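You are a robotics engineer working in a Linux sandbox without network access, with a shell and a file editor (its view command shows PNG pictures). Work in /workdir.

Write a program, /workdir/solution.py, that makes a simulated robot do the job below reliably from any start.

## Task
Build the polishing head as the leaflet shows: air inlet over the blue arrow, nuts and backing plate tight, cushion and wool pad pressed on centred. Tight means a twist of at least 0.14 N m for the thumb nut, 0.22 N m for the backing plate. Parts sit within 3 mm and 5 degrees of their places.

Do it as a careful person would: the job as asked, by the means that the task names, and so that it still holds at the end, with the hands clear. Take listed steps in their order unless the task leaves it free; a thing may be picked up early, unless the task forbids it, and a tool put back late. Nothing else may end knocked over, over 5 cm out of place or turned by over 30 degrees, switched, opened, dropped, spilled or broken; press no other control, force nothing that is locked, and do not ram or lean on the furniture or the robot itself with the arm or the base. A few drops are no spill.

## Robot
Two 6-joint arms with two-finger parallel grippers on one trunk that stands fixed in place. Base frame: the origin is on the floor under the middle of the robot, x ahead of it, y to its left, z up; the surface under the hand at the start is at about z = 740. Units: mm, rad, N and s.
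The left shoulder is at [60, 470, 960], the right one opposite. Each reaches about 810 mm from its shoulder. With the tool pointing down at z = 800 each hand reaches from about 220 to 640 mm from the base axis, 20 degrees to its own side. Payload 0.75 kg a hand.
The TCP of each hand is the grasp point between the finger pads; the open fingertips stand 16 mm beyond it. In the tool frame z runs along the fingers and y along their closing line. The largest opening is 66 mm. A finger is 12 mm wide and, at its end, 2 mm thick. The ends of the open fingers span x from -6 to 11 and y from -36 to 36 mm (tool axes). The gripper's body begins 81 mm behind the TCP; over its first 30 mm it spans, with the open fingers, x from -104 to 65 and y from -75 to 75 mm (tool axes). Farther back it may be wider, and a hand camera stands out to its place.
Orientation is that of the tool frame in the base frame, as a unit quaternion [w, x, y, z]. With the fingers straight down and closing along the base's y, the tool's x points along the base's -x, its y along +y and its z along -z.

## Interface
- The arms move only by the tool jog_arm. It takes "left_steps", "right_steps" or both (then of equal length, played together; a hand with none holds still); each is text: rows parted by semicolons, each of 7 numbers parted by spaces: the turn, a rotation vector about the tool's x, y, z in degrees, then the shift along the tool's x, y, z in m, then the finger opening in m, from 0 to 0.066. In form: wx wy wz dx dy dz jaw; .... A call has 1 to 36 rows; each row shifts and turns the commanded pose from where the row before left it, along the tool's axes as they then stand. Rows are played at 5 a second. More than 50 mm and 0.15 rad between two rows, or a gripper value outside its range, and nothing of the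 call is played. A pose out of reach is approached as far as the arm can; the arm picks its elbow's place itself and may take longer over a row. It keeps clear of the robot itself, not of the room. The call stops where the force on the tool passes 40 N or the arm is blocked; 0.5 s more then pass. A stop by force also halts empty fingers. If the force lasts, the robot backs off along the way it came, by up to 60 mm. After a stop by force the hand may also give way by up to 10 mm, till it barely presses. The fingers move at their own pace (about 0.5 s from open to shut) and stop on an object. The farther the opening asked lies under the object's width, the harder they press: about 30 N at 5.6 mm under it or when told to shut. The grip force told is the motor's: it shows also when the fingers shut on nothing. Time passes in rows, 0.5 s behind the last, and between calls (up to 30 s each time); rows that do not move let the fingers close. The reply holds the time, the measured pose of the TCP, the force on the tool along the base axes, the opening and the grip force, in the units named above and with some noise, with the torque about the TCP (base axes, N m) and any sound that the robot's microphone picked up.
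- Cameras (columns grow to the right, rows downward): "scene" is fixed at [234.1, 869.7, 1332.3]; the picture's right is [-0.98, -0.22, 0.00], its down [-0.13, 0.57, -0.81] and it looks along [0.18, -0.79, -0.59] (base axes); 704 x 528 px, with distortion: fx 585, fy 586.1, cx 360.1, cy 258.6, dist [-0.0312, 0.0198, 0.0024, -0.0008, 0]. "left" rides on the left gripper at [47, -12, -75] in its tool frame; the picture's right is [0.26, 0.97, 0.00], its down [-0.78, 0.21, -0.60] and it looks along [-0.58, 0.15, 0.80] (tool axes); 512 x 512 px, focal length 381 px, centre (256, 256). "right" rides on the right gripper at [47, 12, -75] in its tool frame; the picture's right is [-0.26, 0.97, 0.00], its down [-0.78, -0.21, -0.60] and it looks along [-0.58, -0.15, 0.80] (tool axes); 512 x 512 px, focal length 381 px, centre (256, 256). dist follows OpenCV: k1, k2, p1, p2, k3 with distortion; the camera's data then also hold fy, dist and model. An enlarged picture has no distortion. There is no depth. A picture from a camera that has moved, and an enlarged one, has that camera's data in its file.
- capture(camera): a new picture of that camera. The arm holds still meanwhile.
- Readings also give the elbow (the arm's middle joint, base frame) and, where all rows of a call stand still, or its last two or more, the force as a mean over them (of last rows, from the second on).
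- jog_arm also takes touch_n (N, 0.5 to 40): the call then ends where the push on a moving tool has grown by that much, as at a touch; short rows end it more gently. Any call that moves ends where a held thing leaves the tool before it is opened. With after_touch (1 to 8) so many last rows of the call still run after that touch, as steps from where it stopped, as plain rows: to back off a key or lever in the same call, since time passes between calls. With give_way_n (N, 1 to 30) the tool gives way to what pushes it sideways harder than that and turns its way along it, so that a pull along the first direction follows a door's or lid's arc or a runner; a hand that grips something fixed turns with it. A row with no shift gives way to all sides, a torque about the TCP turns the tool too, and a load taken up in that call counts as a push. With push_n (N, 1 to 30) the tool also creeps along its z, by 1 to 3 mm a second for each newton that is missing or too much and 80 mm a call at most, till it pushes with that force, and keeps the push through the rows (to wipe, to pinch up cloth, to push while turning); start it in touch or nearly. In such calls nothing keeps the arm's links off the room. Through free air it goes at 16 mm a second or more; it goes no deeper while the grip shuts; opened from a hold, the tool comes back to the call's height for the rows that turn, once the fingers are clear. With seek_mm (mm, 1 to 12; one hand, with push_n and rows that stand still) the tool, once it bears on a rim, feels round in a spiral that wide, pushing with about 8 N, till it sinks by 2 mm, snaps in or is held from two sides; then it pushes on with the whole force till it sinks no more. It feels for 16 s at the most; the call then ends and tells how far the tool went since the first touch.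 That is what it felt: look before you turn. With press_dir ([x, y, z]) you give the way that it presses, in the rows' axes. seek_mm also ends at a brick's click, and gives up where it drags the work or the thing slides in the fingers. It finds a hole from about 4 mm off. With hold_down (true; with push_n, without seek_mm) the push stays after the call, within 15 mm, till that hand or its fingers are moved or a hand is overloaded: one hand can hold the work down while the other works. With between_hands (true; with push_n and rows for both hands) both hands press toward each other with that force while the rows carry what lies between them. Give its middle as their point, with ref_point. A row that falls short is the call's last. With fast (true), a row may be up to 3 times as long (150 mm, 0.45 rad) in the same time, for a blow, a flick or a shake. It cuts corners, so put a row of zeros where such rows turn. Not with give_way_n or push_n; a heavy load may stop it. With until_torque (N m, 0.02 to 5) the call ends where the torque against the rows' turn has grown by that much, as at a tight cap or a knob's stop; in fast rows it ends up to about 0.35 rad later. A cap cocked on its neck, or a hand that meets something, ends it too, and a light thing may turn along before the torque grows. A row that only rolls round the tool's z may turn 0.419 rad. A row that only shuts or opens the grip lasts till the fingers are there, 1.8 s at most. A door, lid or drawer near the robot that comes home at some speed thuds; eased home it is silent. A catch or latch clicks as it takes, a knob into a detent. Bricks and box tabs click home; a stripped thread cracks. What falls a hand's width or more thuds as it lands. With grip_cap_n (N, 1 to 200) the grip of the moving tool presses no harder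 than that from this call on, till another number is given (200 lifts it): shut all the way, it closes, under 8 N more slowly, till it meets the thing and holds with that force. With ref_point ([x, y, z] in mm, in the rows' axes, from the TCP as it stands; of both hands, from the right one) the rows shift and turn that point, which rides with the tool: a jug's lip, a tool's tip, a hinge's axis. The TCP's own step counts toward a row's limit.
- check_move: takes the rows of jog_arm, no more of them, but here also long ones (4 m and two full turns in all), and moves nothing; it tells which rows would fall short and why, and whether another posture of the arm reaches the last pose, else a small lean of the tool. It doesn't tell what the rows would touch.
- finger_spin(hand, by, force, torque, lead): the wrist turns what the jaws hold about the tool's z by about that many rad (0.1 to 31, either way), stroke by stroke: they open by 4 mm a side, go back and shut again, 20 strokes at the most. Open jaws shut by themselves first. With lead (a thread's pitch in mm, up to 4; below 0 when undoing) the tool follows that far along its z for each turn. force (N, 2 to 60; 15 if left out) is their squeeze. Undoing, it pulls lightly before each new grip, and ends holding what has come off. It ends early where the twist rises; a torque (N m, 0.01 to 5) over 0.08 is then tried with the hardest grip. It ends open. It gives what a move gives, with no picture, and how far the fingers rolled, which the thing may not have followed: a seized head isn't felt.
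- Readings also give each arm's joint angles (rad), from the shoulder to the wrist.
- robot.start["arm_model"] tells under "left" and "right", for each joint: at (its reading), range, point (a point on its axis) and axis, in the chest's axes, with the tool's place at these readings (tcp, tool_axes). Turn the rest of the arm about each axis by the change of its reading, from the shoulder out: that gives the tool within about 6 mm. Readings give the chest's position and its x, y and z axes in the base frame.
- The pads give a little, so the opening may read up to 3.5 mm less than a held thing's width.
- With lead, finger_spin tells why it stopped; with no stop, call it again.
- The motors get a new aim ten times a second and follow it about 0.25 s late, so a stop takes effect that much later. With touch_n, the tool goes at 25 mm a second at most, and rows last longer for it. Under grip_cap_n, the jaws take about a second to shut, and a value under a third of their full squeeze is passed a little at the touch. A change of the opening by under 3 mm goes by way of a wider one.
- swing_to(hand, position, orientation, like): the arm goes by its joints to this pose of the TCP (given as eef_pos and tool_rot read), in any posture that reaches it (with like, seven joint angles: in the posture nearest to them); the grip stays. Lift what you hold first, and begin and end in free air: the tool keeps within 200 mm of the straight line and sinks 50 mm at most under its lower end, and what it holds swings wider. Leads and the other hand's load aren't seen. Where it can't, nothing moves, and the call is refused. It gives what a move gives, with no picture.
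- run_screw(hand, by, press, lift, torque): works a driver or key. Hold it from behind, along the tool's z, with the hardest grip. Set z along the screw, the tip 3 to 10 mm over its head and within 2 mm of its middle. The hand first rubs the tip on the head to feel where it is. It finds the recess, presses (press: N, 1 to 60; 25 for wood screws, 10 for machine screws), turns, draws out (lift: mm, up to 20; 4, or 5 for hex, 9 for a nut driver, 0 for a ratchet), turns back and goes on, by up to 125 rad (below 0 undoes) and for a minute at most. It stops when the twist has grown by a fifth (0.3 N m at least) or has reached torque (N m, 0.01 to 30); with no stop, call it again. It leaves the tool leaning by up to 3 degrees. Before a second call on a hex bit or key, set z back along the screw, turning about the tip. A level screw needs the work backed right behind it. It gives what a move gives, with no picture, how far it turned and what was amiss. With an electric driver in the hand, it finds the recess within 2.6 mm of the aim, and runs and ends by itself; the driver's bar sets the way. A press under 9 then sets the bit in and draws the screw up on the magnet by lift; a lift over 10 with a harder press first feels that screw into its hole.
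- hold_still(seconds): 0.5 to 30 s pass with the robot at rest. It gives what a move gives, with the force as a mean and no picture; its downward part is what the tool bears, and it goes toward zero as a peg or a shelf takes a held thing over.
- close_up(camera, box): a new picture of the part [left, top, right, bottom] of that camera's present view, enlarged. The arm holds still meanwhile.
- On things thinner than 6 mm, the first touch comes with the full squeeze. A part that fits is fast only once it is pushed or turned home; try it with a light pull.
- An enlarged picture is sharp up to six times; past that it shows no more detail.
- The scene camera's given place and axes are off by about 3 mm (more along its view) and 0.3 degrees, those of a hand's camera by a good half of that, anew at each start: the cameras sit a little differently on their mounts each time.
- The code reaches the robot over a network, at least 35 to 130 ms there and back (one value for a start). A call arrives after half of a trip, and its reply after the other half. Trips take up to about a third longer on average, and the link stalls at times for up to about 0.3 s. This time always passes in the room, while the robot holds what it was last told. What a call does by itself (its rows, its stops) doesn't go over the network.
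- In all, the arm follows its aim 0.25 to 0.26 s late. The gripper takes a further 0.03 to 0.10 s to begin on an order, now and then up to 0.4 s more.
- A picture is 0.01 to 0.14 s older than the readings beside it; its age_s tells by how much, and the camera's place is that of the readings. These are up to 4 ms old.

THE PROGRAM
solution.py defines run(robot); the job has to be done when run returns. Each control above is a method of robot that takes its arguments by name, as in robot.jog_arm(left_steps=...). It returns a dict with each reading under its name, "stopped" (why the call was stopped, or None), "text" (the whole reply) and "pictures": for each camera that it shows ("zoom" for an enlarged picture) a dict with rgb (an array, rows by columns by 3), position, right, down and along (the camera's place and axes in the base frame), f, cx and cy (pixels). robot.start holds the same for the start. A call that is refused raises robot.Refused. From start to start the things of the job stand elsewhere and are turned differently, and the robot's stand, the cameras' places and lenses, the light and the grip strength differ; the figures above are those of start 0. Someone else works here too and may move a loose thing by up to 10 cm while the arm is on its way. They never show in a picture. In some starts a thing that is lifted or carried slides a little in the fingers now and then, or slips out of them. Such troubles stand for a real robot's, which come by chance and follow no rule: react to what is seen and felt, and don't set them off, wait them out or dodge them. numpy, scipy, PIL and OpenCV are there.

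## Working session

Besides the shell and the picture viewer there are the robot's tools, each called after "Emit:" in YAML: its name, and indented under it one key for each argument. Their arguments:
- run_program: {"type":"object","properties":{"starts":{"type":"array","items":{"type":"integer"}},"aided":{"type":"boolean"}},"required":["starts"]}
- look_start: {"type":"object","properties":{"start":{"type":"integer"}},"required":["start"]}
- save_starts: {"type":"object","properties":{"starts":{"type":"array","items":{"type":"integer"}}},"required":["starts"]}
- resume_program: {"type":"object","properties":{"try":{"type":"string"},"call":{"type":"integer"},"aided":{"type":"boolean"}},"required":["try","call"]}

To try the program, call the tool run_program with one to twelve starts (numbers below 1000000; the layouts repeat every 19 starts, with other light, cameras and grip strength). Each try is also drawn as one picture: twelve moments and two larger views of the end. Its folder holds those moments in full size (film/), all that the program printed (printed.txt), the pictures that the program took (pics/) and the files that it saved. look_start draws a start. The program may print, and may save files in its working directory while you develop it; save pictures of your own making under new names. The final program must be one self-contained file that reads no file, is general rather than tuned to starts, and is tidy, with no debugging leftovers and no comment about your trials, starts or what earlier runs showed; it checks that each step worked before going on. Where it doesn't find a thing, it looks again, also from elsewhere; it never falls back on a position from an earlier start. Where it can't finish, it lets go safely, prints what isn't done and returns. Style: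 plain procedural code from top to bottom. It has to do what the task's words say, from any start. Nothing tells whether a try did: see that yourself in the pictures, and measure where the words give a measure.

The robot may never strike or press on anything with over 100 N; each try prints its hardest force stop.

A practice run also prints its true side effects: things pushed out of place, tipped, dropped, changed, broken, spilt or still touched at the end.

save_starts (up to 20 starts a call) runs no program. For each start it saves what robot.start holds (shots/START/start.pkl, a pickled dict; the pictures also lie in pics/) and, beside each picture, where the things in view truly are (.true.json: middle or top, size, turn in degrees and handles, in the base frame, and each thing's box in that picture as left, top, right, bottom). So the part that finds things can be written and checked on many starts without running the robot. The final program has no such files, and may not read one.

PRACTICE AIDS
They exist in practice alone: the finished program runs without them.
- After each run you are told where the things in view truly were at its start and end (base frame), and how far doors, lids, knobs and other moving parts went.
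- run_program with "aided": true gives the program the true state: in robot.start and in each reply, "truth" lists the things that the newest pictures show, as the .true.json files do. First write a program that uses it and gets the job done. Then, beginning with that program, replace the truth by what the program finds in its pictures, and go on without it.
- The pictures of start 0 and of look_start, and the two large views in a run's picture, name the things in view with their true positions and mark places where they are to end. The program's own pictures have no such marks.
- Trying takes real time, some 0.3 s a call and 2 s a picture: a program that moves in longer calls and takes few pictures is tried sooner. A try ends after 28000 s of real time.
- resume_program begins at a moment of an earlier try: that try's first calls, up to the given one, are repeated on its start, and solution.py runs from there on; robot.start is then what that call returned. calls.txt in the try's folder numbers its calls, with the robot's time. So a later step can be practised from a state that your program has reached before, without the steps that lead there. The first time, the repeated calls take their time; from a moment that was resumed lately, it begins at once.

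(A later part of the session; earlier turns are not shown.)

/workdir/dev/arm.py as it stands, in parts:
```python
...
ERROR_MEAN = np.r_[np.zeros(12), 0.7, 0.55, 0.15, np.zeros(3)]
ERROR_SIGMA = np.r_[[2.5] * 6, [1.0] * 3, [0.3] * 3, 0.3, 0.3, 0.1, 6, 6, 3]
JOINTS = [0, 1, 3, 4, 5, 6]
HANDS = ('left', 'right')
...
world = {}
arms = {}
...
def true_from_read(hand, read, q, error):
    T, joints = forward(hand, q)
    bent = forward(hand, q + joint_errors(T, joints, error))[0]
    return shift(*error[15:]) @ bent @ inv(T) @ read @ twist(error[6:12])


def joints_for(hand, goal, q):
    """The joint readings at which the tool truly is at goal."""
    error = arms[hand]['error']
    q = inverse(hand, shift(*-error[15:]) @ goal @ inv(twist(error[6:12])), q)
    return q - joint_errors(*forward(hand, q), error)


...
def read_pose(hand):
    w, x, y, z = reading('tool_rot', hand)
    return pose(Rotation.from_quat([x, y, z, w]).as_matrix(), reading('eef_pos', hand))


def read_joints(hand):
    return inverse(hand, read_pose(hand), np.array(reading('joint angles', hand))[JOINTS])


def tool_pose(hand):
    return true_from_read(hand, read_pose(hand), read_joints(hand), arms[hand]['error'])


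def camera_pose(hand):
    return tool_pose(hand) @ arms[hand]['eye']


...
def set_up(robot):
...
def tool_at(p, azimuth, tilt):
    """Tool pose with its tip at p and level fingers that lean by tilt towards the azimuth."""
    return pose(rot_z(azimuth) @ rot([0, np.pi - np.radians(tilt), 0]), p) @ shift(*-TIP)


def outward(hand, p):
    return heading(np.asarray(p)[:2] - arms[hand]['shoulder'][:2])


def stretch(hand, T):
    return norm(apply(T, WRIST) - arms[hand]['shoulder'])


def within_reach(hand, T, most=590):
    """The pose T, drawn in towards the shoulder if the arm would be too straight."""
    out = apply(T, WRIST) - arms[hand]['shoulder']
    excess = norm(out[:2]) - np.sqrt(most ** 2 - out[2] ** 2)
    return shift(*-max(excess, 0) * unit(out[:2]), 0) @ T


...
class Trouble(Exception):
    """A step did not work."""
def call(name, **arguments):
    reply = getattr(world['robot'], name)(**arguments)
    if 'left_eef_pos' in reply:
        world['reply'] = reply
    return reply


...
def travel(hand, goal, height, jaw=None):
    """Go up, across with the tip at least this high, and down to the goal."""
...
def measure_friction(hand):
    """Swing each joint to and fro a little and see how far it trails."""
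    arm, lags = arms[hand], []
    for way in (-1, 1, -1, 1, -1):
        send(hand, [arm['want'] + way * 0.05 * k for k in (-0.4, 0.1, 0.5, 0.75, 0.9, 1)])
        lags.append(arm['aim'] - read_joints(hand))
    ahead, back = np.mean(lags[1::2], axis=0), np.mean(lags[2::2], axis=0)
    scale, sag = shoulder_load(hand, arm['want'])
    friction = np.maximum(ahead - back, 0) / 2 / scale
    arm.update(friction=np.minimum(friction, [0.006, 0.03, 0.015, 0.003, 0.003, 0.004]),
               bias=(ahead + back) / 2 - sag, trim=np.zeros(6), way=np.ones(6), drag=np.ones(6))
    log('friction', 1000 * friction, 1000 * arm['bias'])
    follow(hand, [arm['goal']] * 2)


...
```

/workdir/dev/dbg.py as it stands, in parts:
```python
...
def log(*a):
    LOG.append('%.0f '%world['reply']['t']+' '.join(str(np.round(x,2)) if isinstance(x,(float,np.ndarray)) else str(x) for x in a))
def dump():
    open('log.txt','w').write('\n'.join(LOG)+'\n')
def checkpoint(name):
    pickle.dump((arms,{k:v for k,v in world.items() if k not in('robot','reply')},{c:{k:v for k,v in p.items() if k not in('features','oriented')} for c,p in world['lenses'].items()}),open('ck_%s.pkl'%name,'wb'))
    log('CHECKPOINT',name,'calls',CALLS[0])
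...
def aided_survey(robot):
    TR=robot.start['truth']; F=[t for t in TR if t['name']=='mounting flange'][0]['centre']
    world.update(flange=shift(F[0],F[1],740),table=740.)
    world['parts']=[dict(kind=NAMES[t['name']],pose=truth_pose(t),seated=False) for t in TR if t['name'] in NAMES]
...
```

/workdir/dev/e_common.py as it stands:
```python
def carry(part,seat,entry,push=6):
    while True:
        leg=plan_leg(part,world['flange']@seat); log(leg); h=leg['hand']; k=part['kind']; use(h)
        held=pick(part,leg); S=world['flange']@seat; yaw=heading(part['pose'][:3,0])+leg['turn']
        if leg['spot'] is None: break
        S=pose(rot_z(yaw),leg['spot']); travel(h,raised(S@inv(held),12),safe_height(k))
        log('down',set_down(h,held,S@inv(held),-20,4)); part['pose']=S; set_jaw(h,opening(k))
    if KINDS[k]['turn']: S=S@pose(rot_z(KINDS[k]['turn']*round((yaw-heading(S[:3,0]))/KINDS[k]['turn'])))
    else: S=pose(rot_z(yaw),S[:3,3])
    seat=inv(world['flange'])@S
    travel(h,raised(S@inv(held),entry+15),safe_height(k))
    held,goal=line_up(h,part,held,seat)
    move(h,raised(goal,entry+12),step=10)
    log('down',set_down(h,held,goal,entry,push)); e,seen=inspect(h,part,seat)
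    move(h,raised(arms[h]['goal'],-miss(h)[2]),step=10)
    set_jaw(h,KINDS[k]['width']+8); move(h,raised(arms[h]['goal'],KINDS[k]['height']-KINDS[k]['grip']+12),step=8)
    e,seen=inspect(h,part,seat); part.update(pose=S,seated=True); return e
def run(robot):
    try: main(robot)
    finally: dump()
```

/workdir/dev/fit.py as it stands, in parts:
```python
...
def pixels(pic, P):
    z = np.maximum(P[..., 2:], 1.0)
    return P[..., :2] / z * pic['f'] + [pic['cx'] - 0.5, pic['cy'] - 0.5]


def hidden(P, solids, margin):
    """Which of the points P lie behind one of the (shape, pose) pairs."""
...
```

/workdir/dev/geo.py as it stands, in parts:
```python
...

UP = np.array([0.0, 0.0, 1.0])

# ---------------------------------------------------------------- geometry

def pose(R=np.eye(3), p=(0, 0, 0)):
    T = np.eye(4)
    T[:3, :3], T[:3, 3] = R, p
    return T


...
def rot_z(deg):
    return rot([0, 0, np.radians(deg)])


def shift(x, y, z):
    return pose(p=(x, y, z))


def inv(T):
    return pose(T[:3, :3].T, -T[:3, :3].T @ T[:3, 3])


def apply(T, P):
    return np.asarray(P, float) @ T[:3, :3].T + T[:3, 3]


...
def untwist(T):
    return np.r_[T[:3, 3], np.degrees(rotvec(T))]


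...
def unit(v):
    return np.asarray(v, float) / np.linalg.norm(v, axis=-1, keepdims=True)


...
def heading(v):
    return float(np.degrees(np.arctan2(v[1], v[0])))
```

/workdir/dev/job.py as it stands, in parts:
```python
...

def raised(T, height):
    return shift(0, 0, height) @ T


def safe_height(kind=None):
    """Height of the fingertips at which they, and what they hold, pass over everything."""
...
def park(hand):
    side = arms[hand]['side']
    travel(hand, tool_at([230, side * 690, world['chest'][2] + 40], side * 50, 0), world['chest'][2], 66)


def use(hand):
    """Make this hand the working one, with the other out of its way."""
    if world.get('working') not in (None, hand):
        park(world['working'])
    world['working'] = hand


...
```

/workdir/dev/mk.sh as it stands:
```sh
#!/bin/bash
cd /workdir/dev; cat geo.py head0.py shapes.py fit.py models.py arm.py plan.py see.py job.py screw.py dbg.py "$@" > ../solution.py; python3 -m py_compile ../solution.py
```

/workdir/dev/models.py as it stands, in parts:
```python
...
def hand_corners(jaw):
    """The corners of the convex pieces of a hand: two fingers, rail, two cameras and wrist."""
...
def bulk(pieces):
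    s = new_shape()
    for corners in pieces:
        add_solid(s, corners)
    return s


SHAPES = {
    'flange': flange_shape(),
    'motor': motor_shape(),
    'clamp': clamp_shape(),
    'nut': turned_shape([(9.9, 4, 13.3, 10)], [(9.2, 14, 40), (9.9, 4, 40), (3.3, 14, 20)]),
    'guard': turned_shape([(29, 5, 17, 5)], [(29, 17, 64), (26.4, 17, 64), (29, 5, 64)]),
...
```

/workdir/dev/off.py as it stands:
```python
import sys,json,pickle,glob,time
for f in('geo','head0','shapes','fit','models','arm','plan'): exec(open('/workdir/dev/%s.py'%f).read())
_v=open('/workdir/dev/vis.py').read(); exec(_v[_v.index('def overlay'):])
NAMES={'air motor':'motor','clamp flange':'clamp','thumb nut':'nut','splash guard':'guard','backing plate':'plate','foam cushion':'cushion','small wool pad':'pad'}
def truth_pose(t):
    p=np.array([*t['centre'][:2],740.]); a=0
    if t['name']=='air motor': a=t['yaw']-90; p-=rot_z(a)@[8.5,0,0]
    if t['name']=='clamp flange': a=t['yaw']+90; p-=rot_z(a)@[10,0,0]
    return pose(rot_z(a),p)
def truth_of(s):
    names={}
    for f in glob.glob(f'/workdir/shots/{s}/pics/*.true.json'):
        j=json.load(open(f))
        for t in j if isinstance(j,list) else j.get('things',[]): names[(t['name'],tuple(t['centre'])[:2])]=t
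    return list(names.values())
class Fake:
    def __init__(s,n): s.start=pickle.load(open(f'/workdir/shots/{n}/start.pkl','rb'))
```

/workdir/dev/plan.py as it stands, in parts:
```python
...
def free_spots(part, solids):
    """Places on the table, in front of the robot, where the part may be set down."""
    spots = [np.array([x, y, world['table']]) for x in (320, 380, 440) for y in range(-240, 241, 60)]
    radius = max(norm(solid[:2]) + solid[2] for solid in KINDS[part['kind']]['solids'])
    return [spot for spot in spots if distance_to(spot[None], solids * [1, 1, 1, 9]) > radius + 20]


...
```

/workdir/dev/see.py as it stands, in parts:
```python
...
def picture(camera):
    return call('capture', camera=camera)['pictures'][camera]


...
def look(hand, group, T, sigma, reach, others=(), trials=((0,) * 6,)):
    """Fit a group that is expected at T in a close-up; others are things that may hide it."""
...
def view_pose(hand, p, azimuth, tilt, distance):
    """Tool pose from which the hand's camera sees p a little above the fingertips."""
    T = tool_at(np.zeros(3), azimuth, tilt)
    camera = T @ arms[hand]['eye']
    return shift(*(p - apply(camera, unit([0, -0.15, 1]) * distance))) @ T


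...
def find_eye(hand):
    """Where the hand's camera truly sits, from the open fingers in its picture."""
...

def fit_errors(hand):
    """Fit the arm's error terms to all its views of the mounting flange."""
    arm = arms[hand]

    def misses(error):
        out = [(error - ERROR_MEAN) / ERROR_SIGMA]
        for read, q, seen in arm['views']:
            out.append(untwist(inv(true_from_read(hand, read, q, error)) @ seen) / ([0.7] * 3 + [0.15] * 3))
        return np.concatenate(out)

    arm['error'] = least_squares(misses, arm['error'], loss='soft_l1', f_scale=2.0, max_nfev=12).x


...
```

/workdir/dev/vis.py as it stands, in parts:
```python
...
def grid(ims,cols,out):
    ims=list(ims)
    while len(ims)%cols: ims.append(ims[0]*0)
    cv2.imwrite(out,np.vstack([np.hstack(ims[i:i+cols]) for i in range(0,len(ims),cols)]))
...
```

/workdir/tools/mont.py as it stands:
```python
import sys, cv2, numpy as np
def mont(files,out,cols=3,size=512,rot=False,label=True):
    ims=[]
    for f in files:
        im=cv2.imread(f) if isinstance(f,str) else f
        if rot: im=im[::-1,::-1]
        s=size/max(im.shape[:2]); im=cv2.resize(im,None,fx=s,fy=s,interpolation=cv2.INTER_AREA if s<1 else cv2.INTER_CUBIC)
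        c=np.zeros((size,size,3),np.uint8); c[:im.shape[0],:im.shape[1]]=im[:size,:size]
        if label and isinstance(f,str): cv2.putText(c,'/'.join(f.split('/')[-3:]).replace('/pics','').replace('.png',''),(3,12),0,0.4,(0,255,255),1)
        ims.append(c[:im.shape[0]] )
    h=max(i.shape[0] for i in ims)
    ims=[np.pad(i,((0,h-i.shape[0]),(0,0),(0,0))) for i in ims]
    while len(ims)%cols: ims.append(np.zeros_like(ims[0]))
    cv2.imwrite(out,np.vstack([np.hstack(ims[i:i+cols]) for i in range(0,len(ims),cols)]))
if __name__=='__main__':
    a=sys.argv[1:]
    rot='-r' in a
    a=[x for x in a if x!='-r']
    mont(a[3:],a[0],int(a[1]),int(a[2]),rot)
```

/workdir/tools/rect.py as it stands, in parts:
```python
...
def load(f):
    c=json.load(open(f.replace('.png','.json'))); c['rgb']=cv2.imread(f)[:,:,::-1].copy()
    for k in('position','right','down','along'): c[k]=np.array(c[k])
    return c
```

```bash
cd /workdir/dev; cat > /tmp/cov.py <<'E'
exec(open('/workdir/dev/off.py').read())
exec(open('/workdir/dev/see.py').read())
set_up(Fake(4))
lens=world['lenses']['left']
X,Y=np.meshgrid(np.arange(200,860,10),np.arange(-640,641,10)); P=np.c_[X.ravel(),Y.ravel(),740+0*X.ravel()]
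ims=[]; best=np.full(len(P),90.)
for h,s in(('left',1),('right',-1)):
  for (x,y,tilt,d) in ((400,400,-20,430),(400,100,-20,430),(650,380,-5,450),(650,80,-5,450)):
    p=np.array([x,s*y,740.]); T=within_reach(h,view_pose(h,p,outward(h,p),tilt,d),575); C=T@arms[h]['eye']
    Q=apply(inv(C),P); u=pixels(lens,Q); ok=(u>15).all(1)&(u<497).all(1)&~hidden(Q,[(bulk(hand_corners(66)[:2]),inv(arms[h]['eye']))],2)
    ang=np.degrees(np.arccos(-unit(P-C[:3,3])[:,2])); best=np.where(ok,np.minimum(best,ang),best)
    q=joints_for(h,T,read_joints(h)); print(h,T[:3,3],C[:3,3],round(stretch(h,T)),np.degrees(q))
    ims.append(cv2.resize(cv2.applyColorMap((np.where(ok,ang,90).reshape(X.shape)/90*255).astype(np.uint8),cv2.COLORMAP_JET),None,fx=2,fy=2,interpolation=0))
ims.append(cv2.resize(cv2.applyColorMap((best.reshape(X.shape)/90*255).astype(np.uint8),cv2.COLORMAP_JET),None,fx=2,fy=2,interpolation=0))
grid(ims,9,'/tmp/m1.png'); print(np.degrees(Fake(4).start['arm_model']['left']['range']))
E
python3 /tmp/cov.py; cd ..; python3 tools/mont.py /tmp/m2.png 5 380 $(for s in 1 2 3 5 6 7 8 9 10 11 12 13 14 16 18; do ls shots/$s/pics/*scene.png; done)
```

```text
left [ 358.03  368.18 1076.75] [ 337.08  359.32 1163.42] 489 [ 17.58   4.02  83.07   2.2  111.83   6.36]
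left [ 316.38  137.86 1076.75] [ 294.2   142.93 1163.42] 575 [ 51.65  27.93  47.54   1.74 123.36   4.89]
left [ 511.1   359.15 1074.68] [ 469.08  352.51 1153.55] 575 [ 13.62  26.84  47.47   0.46 109.5    5.04]
left [ 427.76  186.26 1074.68] [ 386.83  197.85 1153.55] 575 [ 37.5   26.84  47.47   0.38 109.51   4.11]
right [ 357.16 -369.71 1076.89] [ 336.9  -360.84 1163.54] 488 [ 17.4    3.77  83.37   2.14 111.77   6.15]
right [ 317.21 -138.63 1076.89] [ 295.58 -143.28 1163.54] 575 [ 51.52  27.93  47.55   1.69 123.35   4.72]
right [ 511.5  -360.37 1074.51] [ 470.16 -353.75 1153.54] 575 [ 13.47  26.87  47.47   0.45 109.46   4.88]
right [ 428.49 -187.04 1074.51] [ 388.19 -198.36 1153.54] 575 [ 37.38  26.87  47.47   0.37 109.47   3.97]
[[-175.  175.]
 [-104.   70.]
 [   0.    0.]
 [   2.  178.]
 [-175.  175.]
 [-105.  126.]
 [-175.  175.]]
```

View /tmp/m1.png

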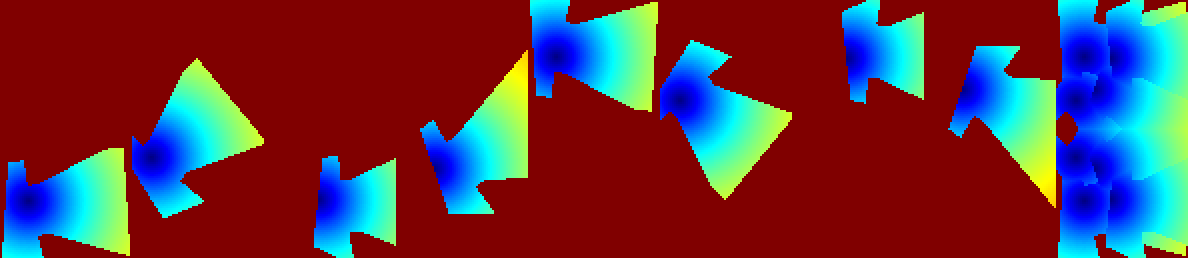

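View /tmp/m2.png

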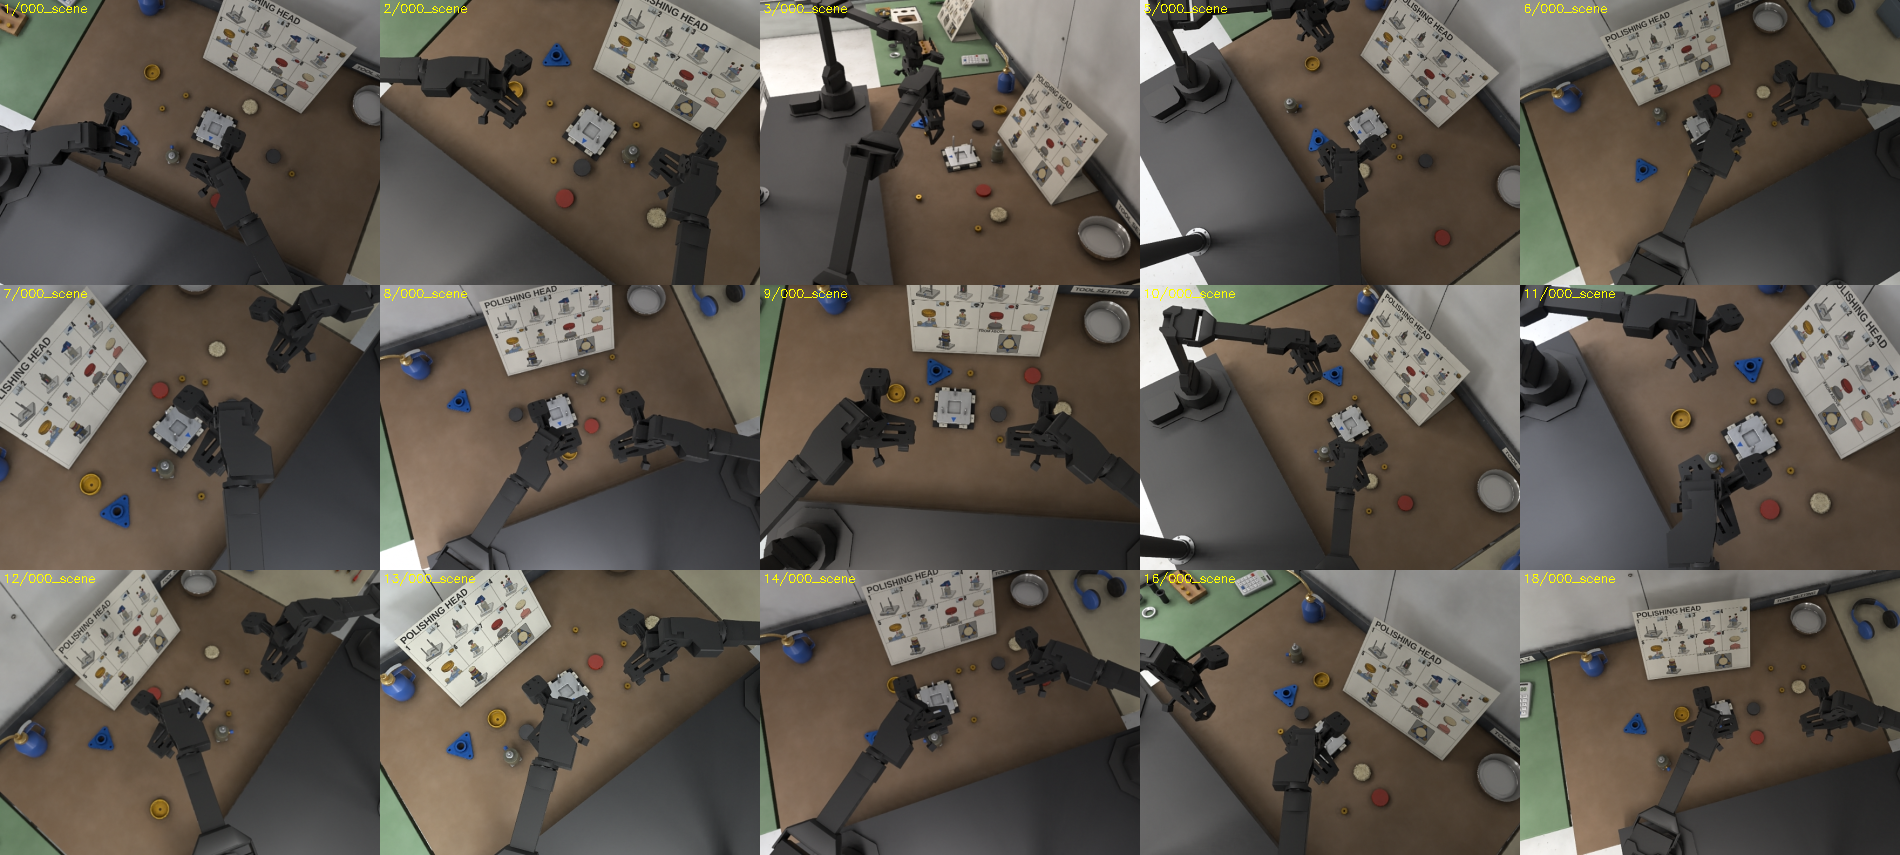

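```bash
cd /workdir/dev
python3 - <<'E'
s=open('arm.py').read()
s=s.replace("0.3, 0.3, 0.1, 6, 6, 3]","0.3, 0.3, 0.1, 1.5, 1.5, 1.5]")
s=s.replace("    arm.update(friction=np.minimum(friction, [0.006","    arm.update(friction=np.minimum(friction, [0.006")
open('arm.py','w').write(s)
s=open('see.py').read()
s=s[:s.index('def fit_errors(hand):')]+'''def fit_errors():
    """Fit the arms' error terms and the mounting flange's place to all views of it."""
    def misses(x):
        W, out = pose(rot_z(x[3]), x[:3]), [[(x[2] - TABLE) / 3]]
        for hand, error in zip(HANDS, x[4:].reshape(2, -1)):
            out.append((error - ERROR_MEAN) / ERROR_SIGMA)
            for read, q, seen in arms[hand]['views']:
                out.append(untwist(inv(true_from_read(hand, read, q, error)) @ W @ seen) / ([0.7] * 3 + [0.15] * 3))
        return np.concatenate(out)

    W = world['flange']
    x = np.r_[W[:3, 3], heading(W[:3, 0]), arms['left']['error'], arms['right']['error']]
    x = least_squares(misses, x, loss='soft_l1', f_scale=2.0, x_scale='jac', max_nfev=8).x
    log('calib', x[:4], np.sqrt(np.mean(misses(x) ** 2)))
    world['flange'] = pose(rot_z(x[3]), x[:3])
    for hand, error in zip(HANDS, x[4:].reshape(2, -1)):
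        arms[hand]['error'] = error
        arms[hand]['goal'] = tool_pose(hand)


def calibrate(hand):
    """Look at the mounting flange from several sides to learn how the readings are off."""
    arm, group = arms[hand], [(SHAPES['flange'], np.eye(4))]
    for turn, tilt, distance in ((0, 10, 330), (-50, 0, 300), (-60, 25, 260), (0, 25, 260),
                                 (60, 25, 260), (50, 0, 300), (0, -10, 250), (0, 0, 230)):
        W = world['flange']
        T = view_pose(hand, apply(W, [0, 0, 30]), outward(hand, W[:3, 3]) + turn, tilt, distance)
        travel(hand, within_reach(hand, raised(T, max(0, TABLE + 160 - T[2, 3])), 580), TABLE + 140)
        call('hold_still', seconds=0.5)
        reach, trials = 15, [(0,) * 6]
        if not arm['views']:
            reach, trials = 70, [(0, 0, z, 0, 0, yaw) for yaw in (-9, -6, -3, 0, 3, 6, 9) for z in (-10, 10)]
        seen, score = look(hand, group, W, [50, 50, 50, 8, 8, 8], reach, trials=trials)
        if score < 0.5 or reach > 15:
            seen, score = look(hand, group, seen, [50, 50, 50, 8, 8, 8], 5)
        if score > 0.42:
            arm['views'].append((read_pose(hand), read_joints(hand), inv(seen) @ tool_pose(hand)))
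            fit_errors()
    if len(arm['views']) < 4:
        raise Trouble('the %s hand could not see the mounting flange well' % hand)
'''
open('see.py','w').write(s)
s=open('job.py').read()
s=s.replace('''def raised(T, height):
    return shift(0, 0, height) @ T


''','')
s=s.replace("tool_at([230, side * 690, world['chest'][2] + 40], side * 50, 0)","tool_at([270, side * 620, world['chest'][2] + 40], side * 35, 0)")
open('job.py','w').write(s)
s=open('geo.py').read()
s=s.replace('''def inv(T):''','''def raised(T, height):
    return shift(0, 0, height) @ T


def inv(T):''')
s=s.replace("UP = np.array([0.0, 0.0, 1.0])\n","UP = np.array([0.0, 0.0, 1.0])\nTABLE = 740.0\n")
open('geo.py','w').write(s)
s=open('plan.py').read()
s=s.replace("world['table']","world['flange'][2, 3]")
open('plan.py','w').write(s)
E
cat > e15.py <<'E'
VIEWS=((530,110,-12),(420,430,-12),(330,30,-12),(660,350,-5))
def main(robot):
    set_up(robot); aided_survey(robot); keep=[]; t0=time.process_time()
    park('right')
    for h in HANDS:
        use(h); s=arms[h]['side']
        for k,(x,y,tilt) in enumerate(VIEWS):
            p=np.array([x,s*y,TABLE]); travel(h,within_reach(h,view_pose(h,p,outward(h,p),tilt,420),575),TABLE+280)
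            if k==0: measure_friction(h); log('eye',find_eye(h))
            call('hold_still',seconds=0.5)
            keep.append((h,picture(h),read_pose(h),read_joints(h),camera_pose(h)))
        calibrate(h)
    out=[(h,pic,C,true_from_read(h,r,q,arms[h]['error'])@arms[h]['eye'],arms[h]['eye']) for h,pic,r,q,C in keep]
    pickle.dump(out,open('survey.pkl','wb')); checkpoint('cal'); log('cpu',time.process_time()-t0, arms['left']['error'],arms['right']['error'])
import time
E
./mk.sh e_common.py e15.py
```

```text
(no output)
```

Emit:
run_program:
  starts: [1,5,8,9,13,16]
  aided: true

```text
start 1: the program ran to its end; ended at 136 s after 90 calls; force stops 0; side effects: none; picture: runs/025_start1/film.png
truly, at the start (base frame, mm): air motor middle [341.0, 15.0, 788.0], turned 120.0 degrees; clamp flange middle [329.0, 203.0, 749.0], turned -56.0 degrees; splash guard middle [586.0, 220.0, 748.0], turned -94.0 degrees; thumb nut middle [477.0, 124.0, 747.0], turned -136.0 degrees; thumb nut middle [558.0, 68.0, 747.0], turned 41.0 degrees; thumb nut middle [458.0, -391.0, 747.0], turned -45.0 degrees; backing plate middle [485.0, -306.0, 755.0], turned -155.0 degrees; foam cushion middle [263.0, -196.0, 746.0], turned -78.0 degrees; small wool pad middle [620.0, -163.0, 749.0], turned -95.0 degrees; mounting flange middle [490.0, -80.0, 786.0], turned -90.0 degrees
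truly, at the end (base frame, mm): air motor middle [341.0, 15.0, 788.0], turned 120.0 degrees; clamp flange middle [329.0, 203.0, 749.0], turned -56.0 degrees; splash guard middle [586.0, 220.0, 748.0], turned -94.0 degrees; thumb nut middle [477.0, 124.0, 747.0], turned -136.0 degrees; thumb nut middle [558.0, 68.0, 747.0], turned 41.0 degrees; thumb nut middle [458.0, -391.0, 747.0], turned -45.0 degrees; backing plate middle [485.0, -306.0, 755.0], turned -155.0 degrees; foam cushion middle [263.0, -196.0, 746.0], turned -78.0 degrees; small wool pad middle [620.0, -163.0, 749.0], turned -95.0 degrees; mounting flange middle [490.0, -80.0, 786.0], turned -90.0 degrees; leaflet middle [795.0, -144.0, 873.0], turned -96.0 degrees; screw block middle [545.0, 860.0, 751.0], turned -90.0 degrees

start 5: the program ran to its end; ended at 134 s after 90 calls; force stops 0; side effects: none; picture: runs/025_start5/film.png
truly, at the start (base frame, mm): air motor middle [300.0, 241.0, 788.0], turned 54.0 degrees; clamp flange middle [313.0, 72.0, 749.0], turned -138.0 degrees; splash guard middle [457.0, 356.0, 748.0], turned -54.0 degrees; thumb nut middle [522.0, -140.0, 747.0], turned 135.0 degrees; thumb nut middle [568.0, -79.0, 747.0], turned 174.0 degrees; thumb nut middle [528.0, -93.0, 747.0], turned 30.0 degrees; backing plate middle [590.0, -204.0, 755.0], turned 122.0 degrees; foam cushion middle [480.0, -454.0, 746.0], turned -87.0 degrees; small wool pad middle [380.0, -105.0, 749.0], turned 113.0 degrees; mounting flange middle [490.0, 20.0, 786.0], turned -90.0 degrees; leaflet middle [772.0, 93.0, 873.0], turned -80.0 degrees
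truly, at the end (base frame, mm): air motor middle [300.0, 241.0, 788.0], turned 54.0 degrees; clamp flange middle [313.0, 72.0, 749.0], turned -138.0 degrees; splash guard middle [457.0, 356.0, 748.0], turned -54.0 degrees; thumb nut middle [522.0, -140.0, 747.0], turned 135.0 degrees; thumb nut middle [568.0, -79.0, 747.0], turned 174.0 degrees; thumb nut middle [528.0, -93.0, 747.0], turned 30.0 degrees; backing plate middle [590.0, -204.0, 755.0], turned 122.0 degrees; foam cushion middle [480.0, -454.0, 746.0], turned -87.0 degrees; small wool pad middle [380.0, -105.0, 749.0], turned 113.0 degrees; mounting flange middle [490.0, 20.0, 786.0], turned -90.0 degrees; leaflet middle [772.0, 93.0, 873.0], turned -80.0 degrees

start 8: the program ran to its end; ended at 137 s after 90 calls; force stops 0; side effects: none; picture: runs/025_start8/film.png
truly, at the start (base frame, mm): air motor middle [590.0, -59.0, 788.0], turned 145.0 degrees; clamp flange middle [663.0, 388.0, 749.0], turned -121.0 degrees; splash guard middle [345.0, 72.0, 748.0], turned 84.0 degrees; thumb nut middle [484.0, -111.0, 747.0], turned -125.0 degrees; thumb nut middle [493.0, -180.0, 747.0], turned 84.0 degrees; thumb nut middle [628.0, -203.0, 747.0], turned -68.0 degrees; backing plate middle [534.0, 209.0, 755.0], turned 155.0 degrees; foam cushion middle [405.0, -37.0, 746.0], turned -15.0 degrees; small wool pad middle [303.0, -102.0, 749.0], turned 108.0 degrees; mounting flange middle [490.0, 70.0, 786.0], turned -90.0 degrees
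truly, at the end (base frame, mm): air motor middle [590.0, -59.0, 788.0], turned 145.0 degrees; clamp flange middle [663.0, 388.0, 749.0], turned -121.0 degrees; splash guard middle [345.0, 72.0, 748.0], turned 84.0 degrees; thumb nut middle [484.0, -111.0, 747.0], turned -125.0 degrees; thumb nut middle [493.0, -180.0, 747.0], turned 84.0 degrees; thumb nut middle [628.0, -203.0, 747.0], turned -68.0 degrees; backing plate middle [534.0, 209.0, 755.0], turned 155.0 degrees; foam cushion middle [405.0, -37.0, 746.0], turned -15.0 degrees; small wool pad middle [303.0, -102.0, 749.0], turned 108.0 degrees; mounting flange middle [490.0, 70.0, 786.0], turned -90.0 degrees; leaflet middle [772.0, -23.0, 873.0], turned -94.0 degrees

start 9: the program ran to its end; ended at 133 s after 90 calls; force stops 0; side effects: none; picture: runs/025_start9/film.png
truly, at the start (base frame, mm): air motor middle [415.0, 348.0, 788.0], turned 6.0 degrees; clamp flange middle [609.0, 176.0, 749.0], turned -176.0 degrees; splash guard middle [525.0, 309.0, 748.0], turned -98.0 degrees; thumb nut middle [608.0, 76.0, 747.0], turned 101.0 degrees; thumb nut middle [397.0, -28.0, 747.0], turned -63.0 degrees; thumb nut middle [507.0, 241.0, 747.0], turned -43.0 degrees; backing plate middle [475.0, -18.0, 755.0], turned -83.0 degrees; foam cushion middle [615.0, -127.0, 746.0], turned -58.0 degrees; small wool pad middle [505.0, -224.0, 749.0], turned -53.0 degrees; mounting flange middle [490.0, 120.0, 786.0], turned -90.0 degrees
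truly, at the end (base frame, mm): air motor middle [415.0, 348.0, 788.0], turned 6.0 degrees; clamp flange middle [609.0, 176.0, 749.0], turned -176.0 degrees; splash guard middle [525.0, 309.0, 748.0], turned -98.0 degrees; thumb nut middle [608.0, 76.0, 747.0], turned 101.0 degrees; thumb nut middle [397.0, -28.0, 747.0], turned -63.0 degrees; thumb nut middle [507.0, 241.0, 747.0], turned -43.0 degrees; backing plate middle [475.0, -18.0, 755.0], turned -83.0 degrees; foam cushion middle [615.0, -127.0, 746.0], turned -58.0 degrees; small wool pad middle [505.0, -224.0, 749.0], turned -53.0 degrees; mounting flange middle [490.0, 120.0, 786.0], turned -90.0 degrees; leaflet middle [774.0, 62.0, 873.0], turned -89.0 degrees

start 13: the program ran to its end; ended at 135 s after 90 calls; force stops 0; side effects: none; picture: runs/025_start13/film.png
truly, at the start (base frame, mm): air motor middle [425.0, 283.0, 788.0], turned 91.0 degrees; clamp flange middle [549.0, 404.0, 749.0], turned -23.0 degrees; splash guard middle [553.0, 254.0, 748.0], turned -134.0 degrees; thumb nut middle [658.0, -145.0, 747.0], turned -26.0 degrees; thumb nut middle [385.0, -157.0, 747.0], turned -148.0 degrees; thumb nut middle [514.0, -246.0, 747.0], turned 1.0 degrees; backing plate middle [454.0, 202.0, 755.0], turned 159.0 degrees; foam cushion middle [519.0, -126.0, 746.0], turned 70.0 degrees; small wool pad middle [515.0, -384.0, 749.0], turned 8.0 degrees; mounting flange middle [490.0, 20.0, 786.0], turned -90.0 degrees
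truly, at the end (base frame, mm): air motor middle [425.0, 283.0, 788.0], turned 91.0 degrees; clamp flange middle [549.0, 404.0, 749.0], turned -23.0 degrees; splash guard middle [553.0, 254.0, 748.0], turned -134.0 degrees; thumb nut middle [658.0, -145.0, 747.0], turned -26.0 degrees; thumb nut middle [385.0, -157.0, 747.0], turned -148.0 degrees; backing plate middle [454.0, 202.0, 755.0], turned 159.0 degrees; foam cushion middle [519.0, -126.0, 746.0], turned 70.0 degrees; small wool pad middle [515.0, -384.0, 749.0], turned 8.0 degrees; mounting flange middle [490.0, 20.0, 786.0], turned -90.0 degrees; leaflet middle [788.0, 135.0, 873.0], turned -82.0 degrees

start 16: the program ran to its end; ended at 137 s after 90 calls; force stops 0; side effects: none; picture: runs/025_start16/film.png
truly, at the start (base frame, mm): air motor middle [640.0, 243.0, 788.0], turned -134.0 degrees; clamp flange middle [526.0, 147.0, 749.0], turned -84.0 degrees; splash guard middle [645.0, 99.0, 748.0], turned -122.0 degrees; thumb nut middle [407.0, 49.0, 747.0], turned -70.0 degrees; thumb nut middle [381.0, -287.0, 747.0], turned -37.0 degrees; thumb nut middle [400.0, -171.0, 747.0], turned 105.0 degrees; backing plate middle [502.0, 44.0, 755.0], turned -101.0 degrees; foam cushion middle [491.0, -336.0, 746.0], turned -63.0 degrees; small wool pad middle [508.0, -242.0, 749.0], turned 80.0 degrees; mounting flange middle [490.0, -80.0, 786.0], turned -90.0 degrees; leaflet middle [796.0, -179.0, 873.0], turned -83.0 degrees
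truly, at the end (base frame, mm): air motor middle [640.0, 243.0, 788.0], turned -134.0 degrees; clamp flange middle [526.0, 147.0, 749.0], turned -84.0 degrees; splash guard middle [645.0, 99.0, 748.0], turned -122.0 degrees; thumb nut middle [407.0, 49.0, 747.0], turned -70.0 degrees; thumb nut middle [381.0, -287.0, 747.0], turned -37.0 degrees; thumb nut middle [400.0, -171.0, 747.0], turned 105.0 degrees; backing plate middle [502.0, 44.0, 755.0], turned -101.0 degrees; foam cushion middle [491.0, -336.0, 746.0], turned -63.0 degrees; small wool pad middle [508.0, -242.0, 749.0], turned 80.0 degrees; mounting flange middle [490.0, -80.0, 786.0], turned -90.0 degrees; leaflet middle [796.0, -179.0, 873.0], turned -83.0 degrees; dome tweeter middle [350.0, 935.0, 756.0], turned -90.0 degrees; screw block middle [545.0, 860.0, 751.0], turned -90.0 degrees
```

```bash
cd /workdir; for r in runs/025_*; do echo $r; grep 'eye\|cpu\|STOP' $r/log.txt | cut -c1-40| tr '\n' ' '; echo; grep calib $r/log.txt | sed -n '1p;8p;9p;$p' | tr '\n' ' '; echo; grep '  fit' $r/log.txt | awk '{printf "%s ",$3}'; echo; done
```

```text
runs/025_start1
17 eye True 86 eye True 136 cpu 11.85 [-0.07 -1.03 -0.71  0.28 - 
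34 calib [490.35 -79.14 739.88  -0.61] 2.11 65 calib [495.9  -80.99 742.58   0.21] 0.67 103 calib [495.9  -81.   742.57   0.21] 0.88 136 calib [496.64 -80.48 742.04   0.27] 0.62 
0.74 0.64 0.63 0.63 0.67 0.75 0.67 0.67 0.67 0.78 0.70 0.72 0.70 0.72 0.71 0.71 0.74 0.74 
runs/025_start13
17 eye True 85 eye True 134 cpu 11.37 [-0.27 -0.88 -0.4   0.89 - 
34 calib [490.24  19.81 739.51  -0.14] 0.39 64 calib [489.64  17.87 741.11  -0.28] 0.39 102 calib [489.65  17.86 741.12  -0.28] 1.24 134 calib [491.86  19.48 741.26   0.05] 0.52 
0.69 0.64 0.66 0.64 0.68 0.67 0.69 0.64 0.64 0.74 0.68 0.72 0.74 0.70 0.66 0.70 0.69 0.67 
runs/025_start16
17 eye True 86 eye True 137 cpu 11.56 [-0.89 -1.41 -0.01  1.67   
35 calib [486.36 -81.87 739.04   0.36] 0.16 66 calib [481.39 -84.6  742.88  -0.2 ] 0.61 103 calib [481.45 -84.61 742.93  -0.2 ] 1.13 137 calib [489.86 -77.33 742.63   0.62] 0.56 
0.77 0.68 0.68 0.69 0.69 0.77 0.71 0.69 0.70 0.80 0.69 0.72 0.70 0.70 0.70 0.71 0.75 0.75 
runs/025_start5
17 eye True 84 eye True 134 cpu 11.76 [ 0.52 -0.89  0.03  0.44 - 
34 calib [491.82  19.57 742.75  -0.28] 0.52 64 calib [492.34  18.64 740.63  -0.13] 0.48 101 calib [492.18  18.73 740.49  -0.17] 1.04 134 calib [487.96  15.88 741.35  -0.76] 0.53 
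0.78 0.68 0.72 0.69 0.69 0.72 0.74 0.69 0.70 0.79 0.69 0.72 0.77 0.71 0.73 0.72 0.73 0.72 
runs/025_start8
17 eye True 86 eye True 137 cpu 11.29 [-1.02 -1.12  0.03  0.69   
35 calib [489.23  69.25 738.16   0.46] 0.17 66 calib [485.67  68.83 740.82  -0.24] 0.34 104 calib [485.67  68.86 740.8   -0.24] 2.41 137 calib [492.51  77.8  741.77   0.66] 0.61 
0.73 0.65 0.69 0.66 0.68 0.71 0.74 0.72 0.70 0.80 0.71 0.70 0.78 0.72 0.71 0.73 0.72 0.72 
runs/025_start9
16 eye True 82 eye True 133 cpu 11.42 [-1.01 -1.13 -0.08  3.53   
33 calib [489.71 119.43 739.58   0.16] 1.56 62 calib [481.53 109.84 741.42  -1.13] 0.49 100 calib [481.59 110.   741.44  -1.14] 1.64 133 calib [487.55 119.41 741.69  -0.29] 0.63 
0.75 0.66 0.68 0.65 0.68 0.71 0.74 0.71 0.73 0.79 0.68 0.71 0.76 0.70 0.68 0.69 0.70 0.70 
```

```bash
cd /workdir/dev; sed -i "s/x = least_squares(misses, x, loss='soft_l1', f_scale=2.0, x_scale='jac', max_nfev=8).x/x = least_squares(misses, x, x_scale='jac', max_nfev=6).x/; s/        if score > 0.42:/        if score > 0.5:/" see.py; cat > /tmp/c1.py <<'E'
exec(open('/workdir/dev/off.py').read())
ims=[]; st={}
for s in (1,5,8,9,13,16):
    D=pickle.load(open(f'/workdir/runs/025_start{s}/survey.pkl','rb')); TR=truth_of(s)
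    for i,(h,pic,C0,C,eye) in enumerate(D):
        if s in(1,8,16): ims.append(cv2.resize(pic['rgb'][:,:,::-1],(250,250),interpolation=cv2.INTER_AREA))
        rgb=pic['rgb'].astype(float); tab=np.median(rgb[40:250,100:400].reshape(-1,3),0)
        st.setdefault('table',[]).append(np.r_[np.log(tab[0]/tab[1]),np.log(tab[2]/tab[1]),tab[1]/100])
        for t in TR:
            k=NAMES.get(t['name'],'flange' if t['name']=='mounting flange' else None)
            if not k: continue
            T=truth_pose(t); off={'motor':[0,0,40],'clamp':[28,0,6],'nut':[6.5,0,14],'guard':[14,0,5],'plate':[0,0,30],'cushion':[0,0,12],'pad':[0,0,17],'flange':[10,35,17]}[k]
            Q=apply(inv(C),apply(T,[off])); u=pixels(pic,Q)[0]
            if (u>10).all() and (u<500).all() and not hidden(Q,[(bulk(hand_corners(66)[:2]),inv(eye))],3)[0]:
                c=np.median(rgb[int(u[1])-1:int(u[1])+3,int(u[0])-1:int(u[0])+3].reshape(-1,3),0)+3; c=np.log(c/(tab+3))
                st.setdefault(k,[]).append([c[0]-c[1],c[2]-c[1],c[1]])
for k,v in st.items(): print(k,len(v),np.percentile(v,[10,50,90],axis=0).T.round(2).tolist())
grid(ims,8,'/tmp/m1.png')
E
python3 /tmp/c1.py
```

```text
table 48 [[0.18, 0.21, 0.24], [-0.26, -0.22, -0.18], [0.67, 0.82, 0.98]]
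motor 17 [[-0.16, -0.15, -0.11], [-0.02, 0.05, 0.13], [-0.5, -0.21, 0.04]]
guard 18 [[0.1, 0.12, 0.14], [-1.48, -1.2, -0.99], [0.09, 0.22, 0.36]]
nut 52 [[0.03, 0.07, 0.16], [-1.03, -0.78, -0.41], [-0.34, 0.04, 0.26]]
pad 19 [[-0.13, -0.12, -0.1], [-0.04, -0.0, 0.02], [0.5, 0.6, 0.72]]
clamp 18 [[-1.09, -1.01, -0.93], [0.79, 0.84, 0.86], [-0.51, -0.33, -0.11]]
plate 19 [[-0.19, -0.18, -0.16], [0.19, 0.22, 0.23], [-0.44, -0.37, -0.24]]
flange 17 [[-0.2, -0.19, -0.17], [0.19, 0.21, 0.23], [0.39, 0.57, 0.71]]
cushion 15 [[0.61, 0.63, 0.64], [0.06, 0.09, 0.1], [-0.59, -0.45, -0.33]]
```

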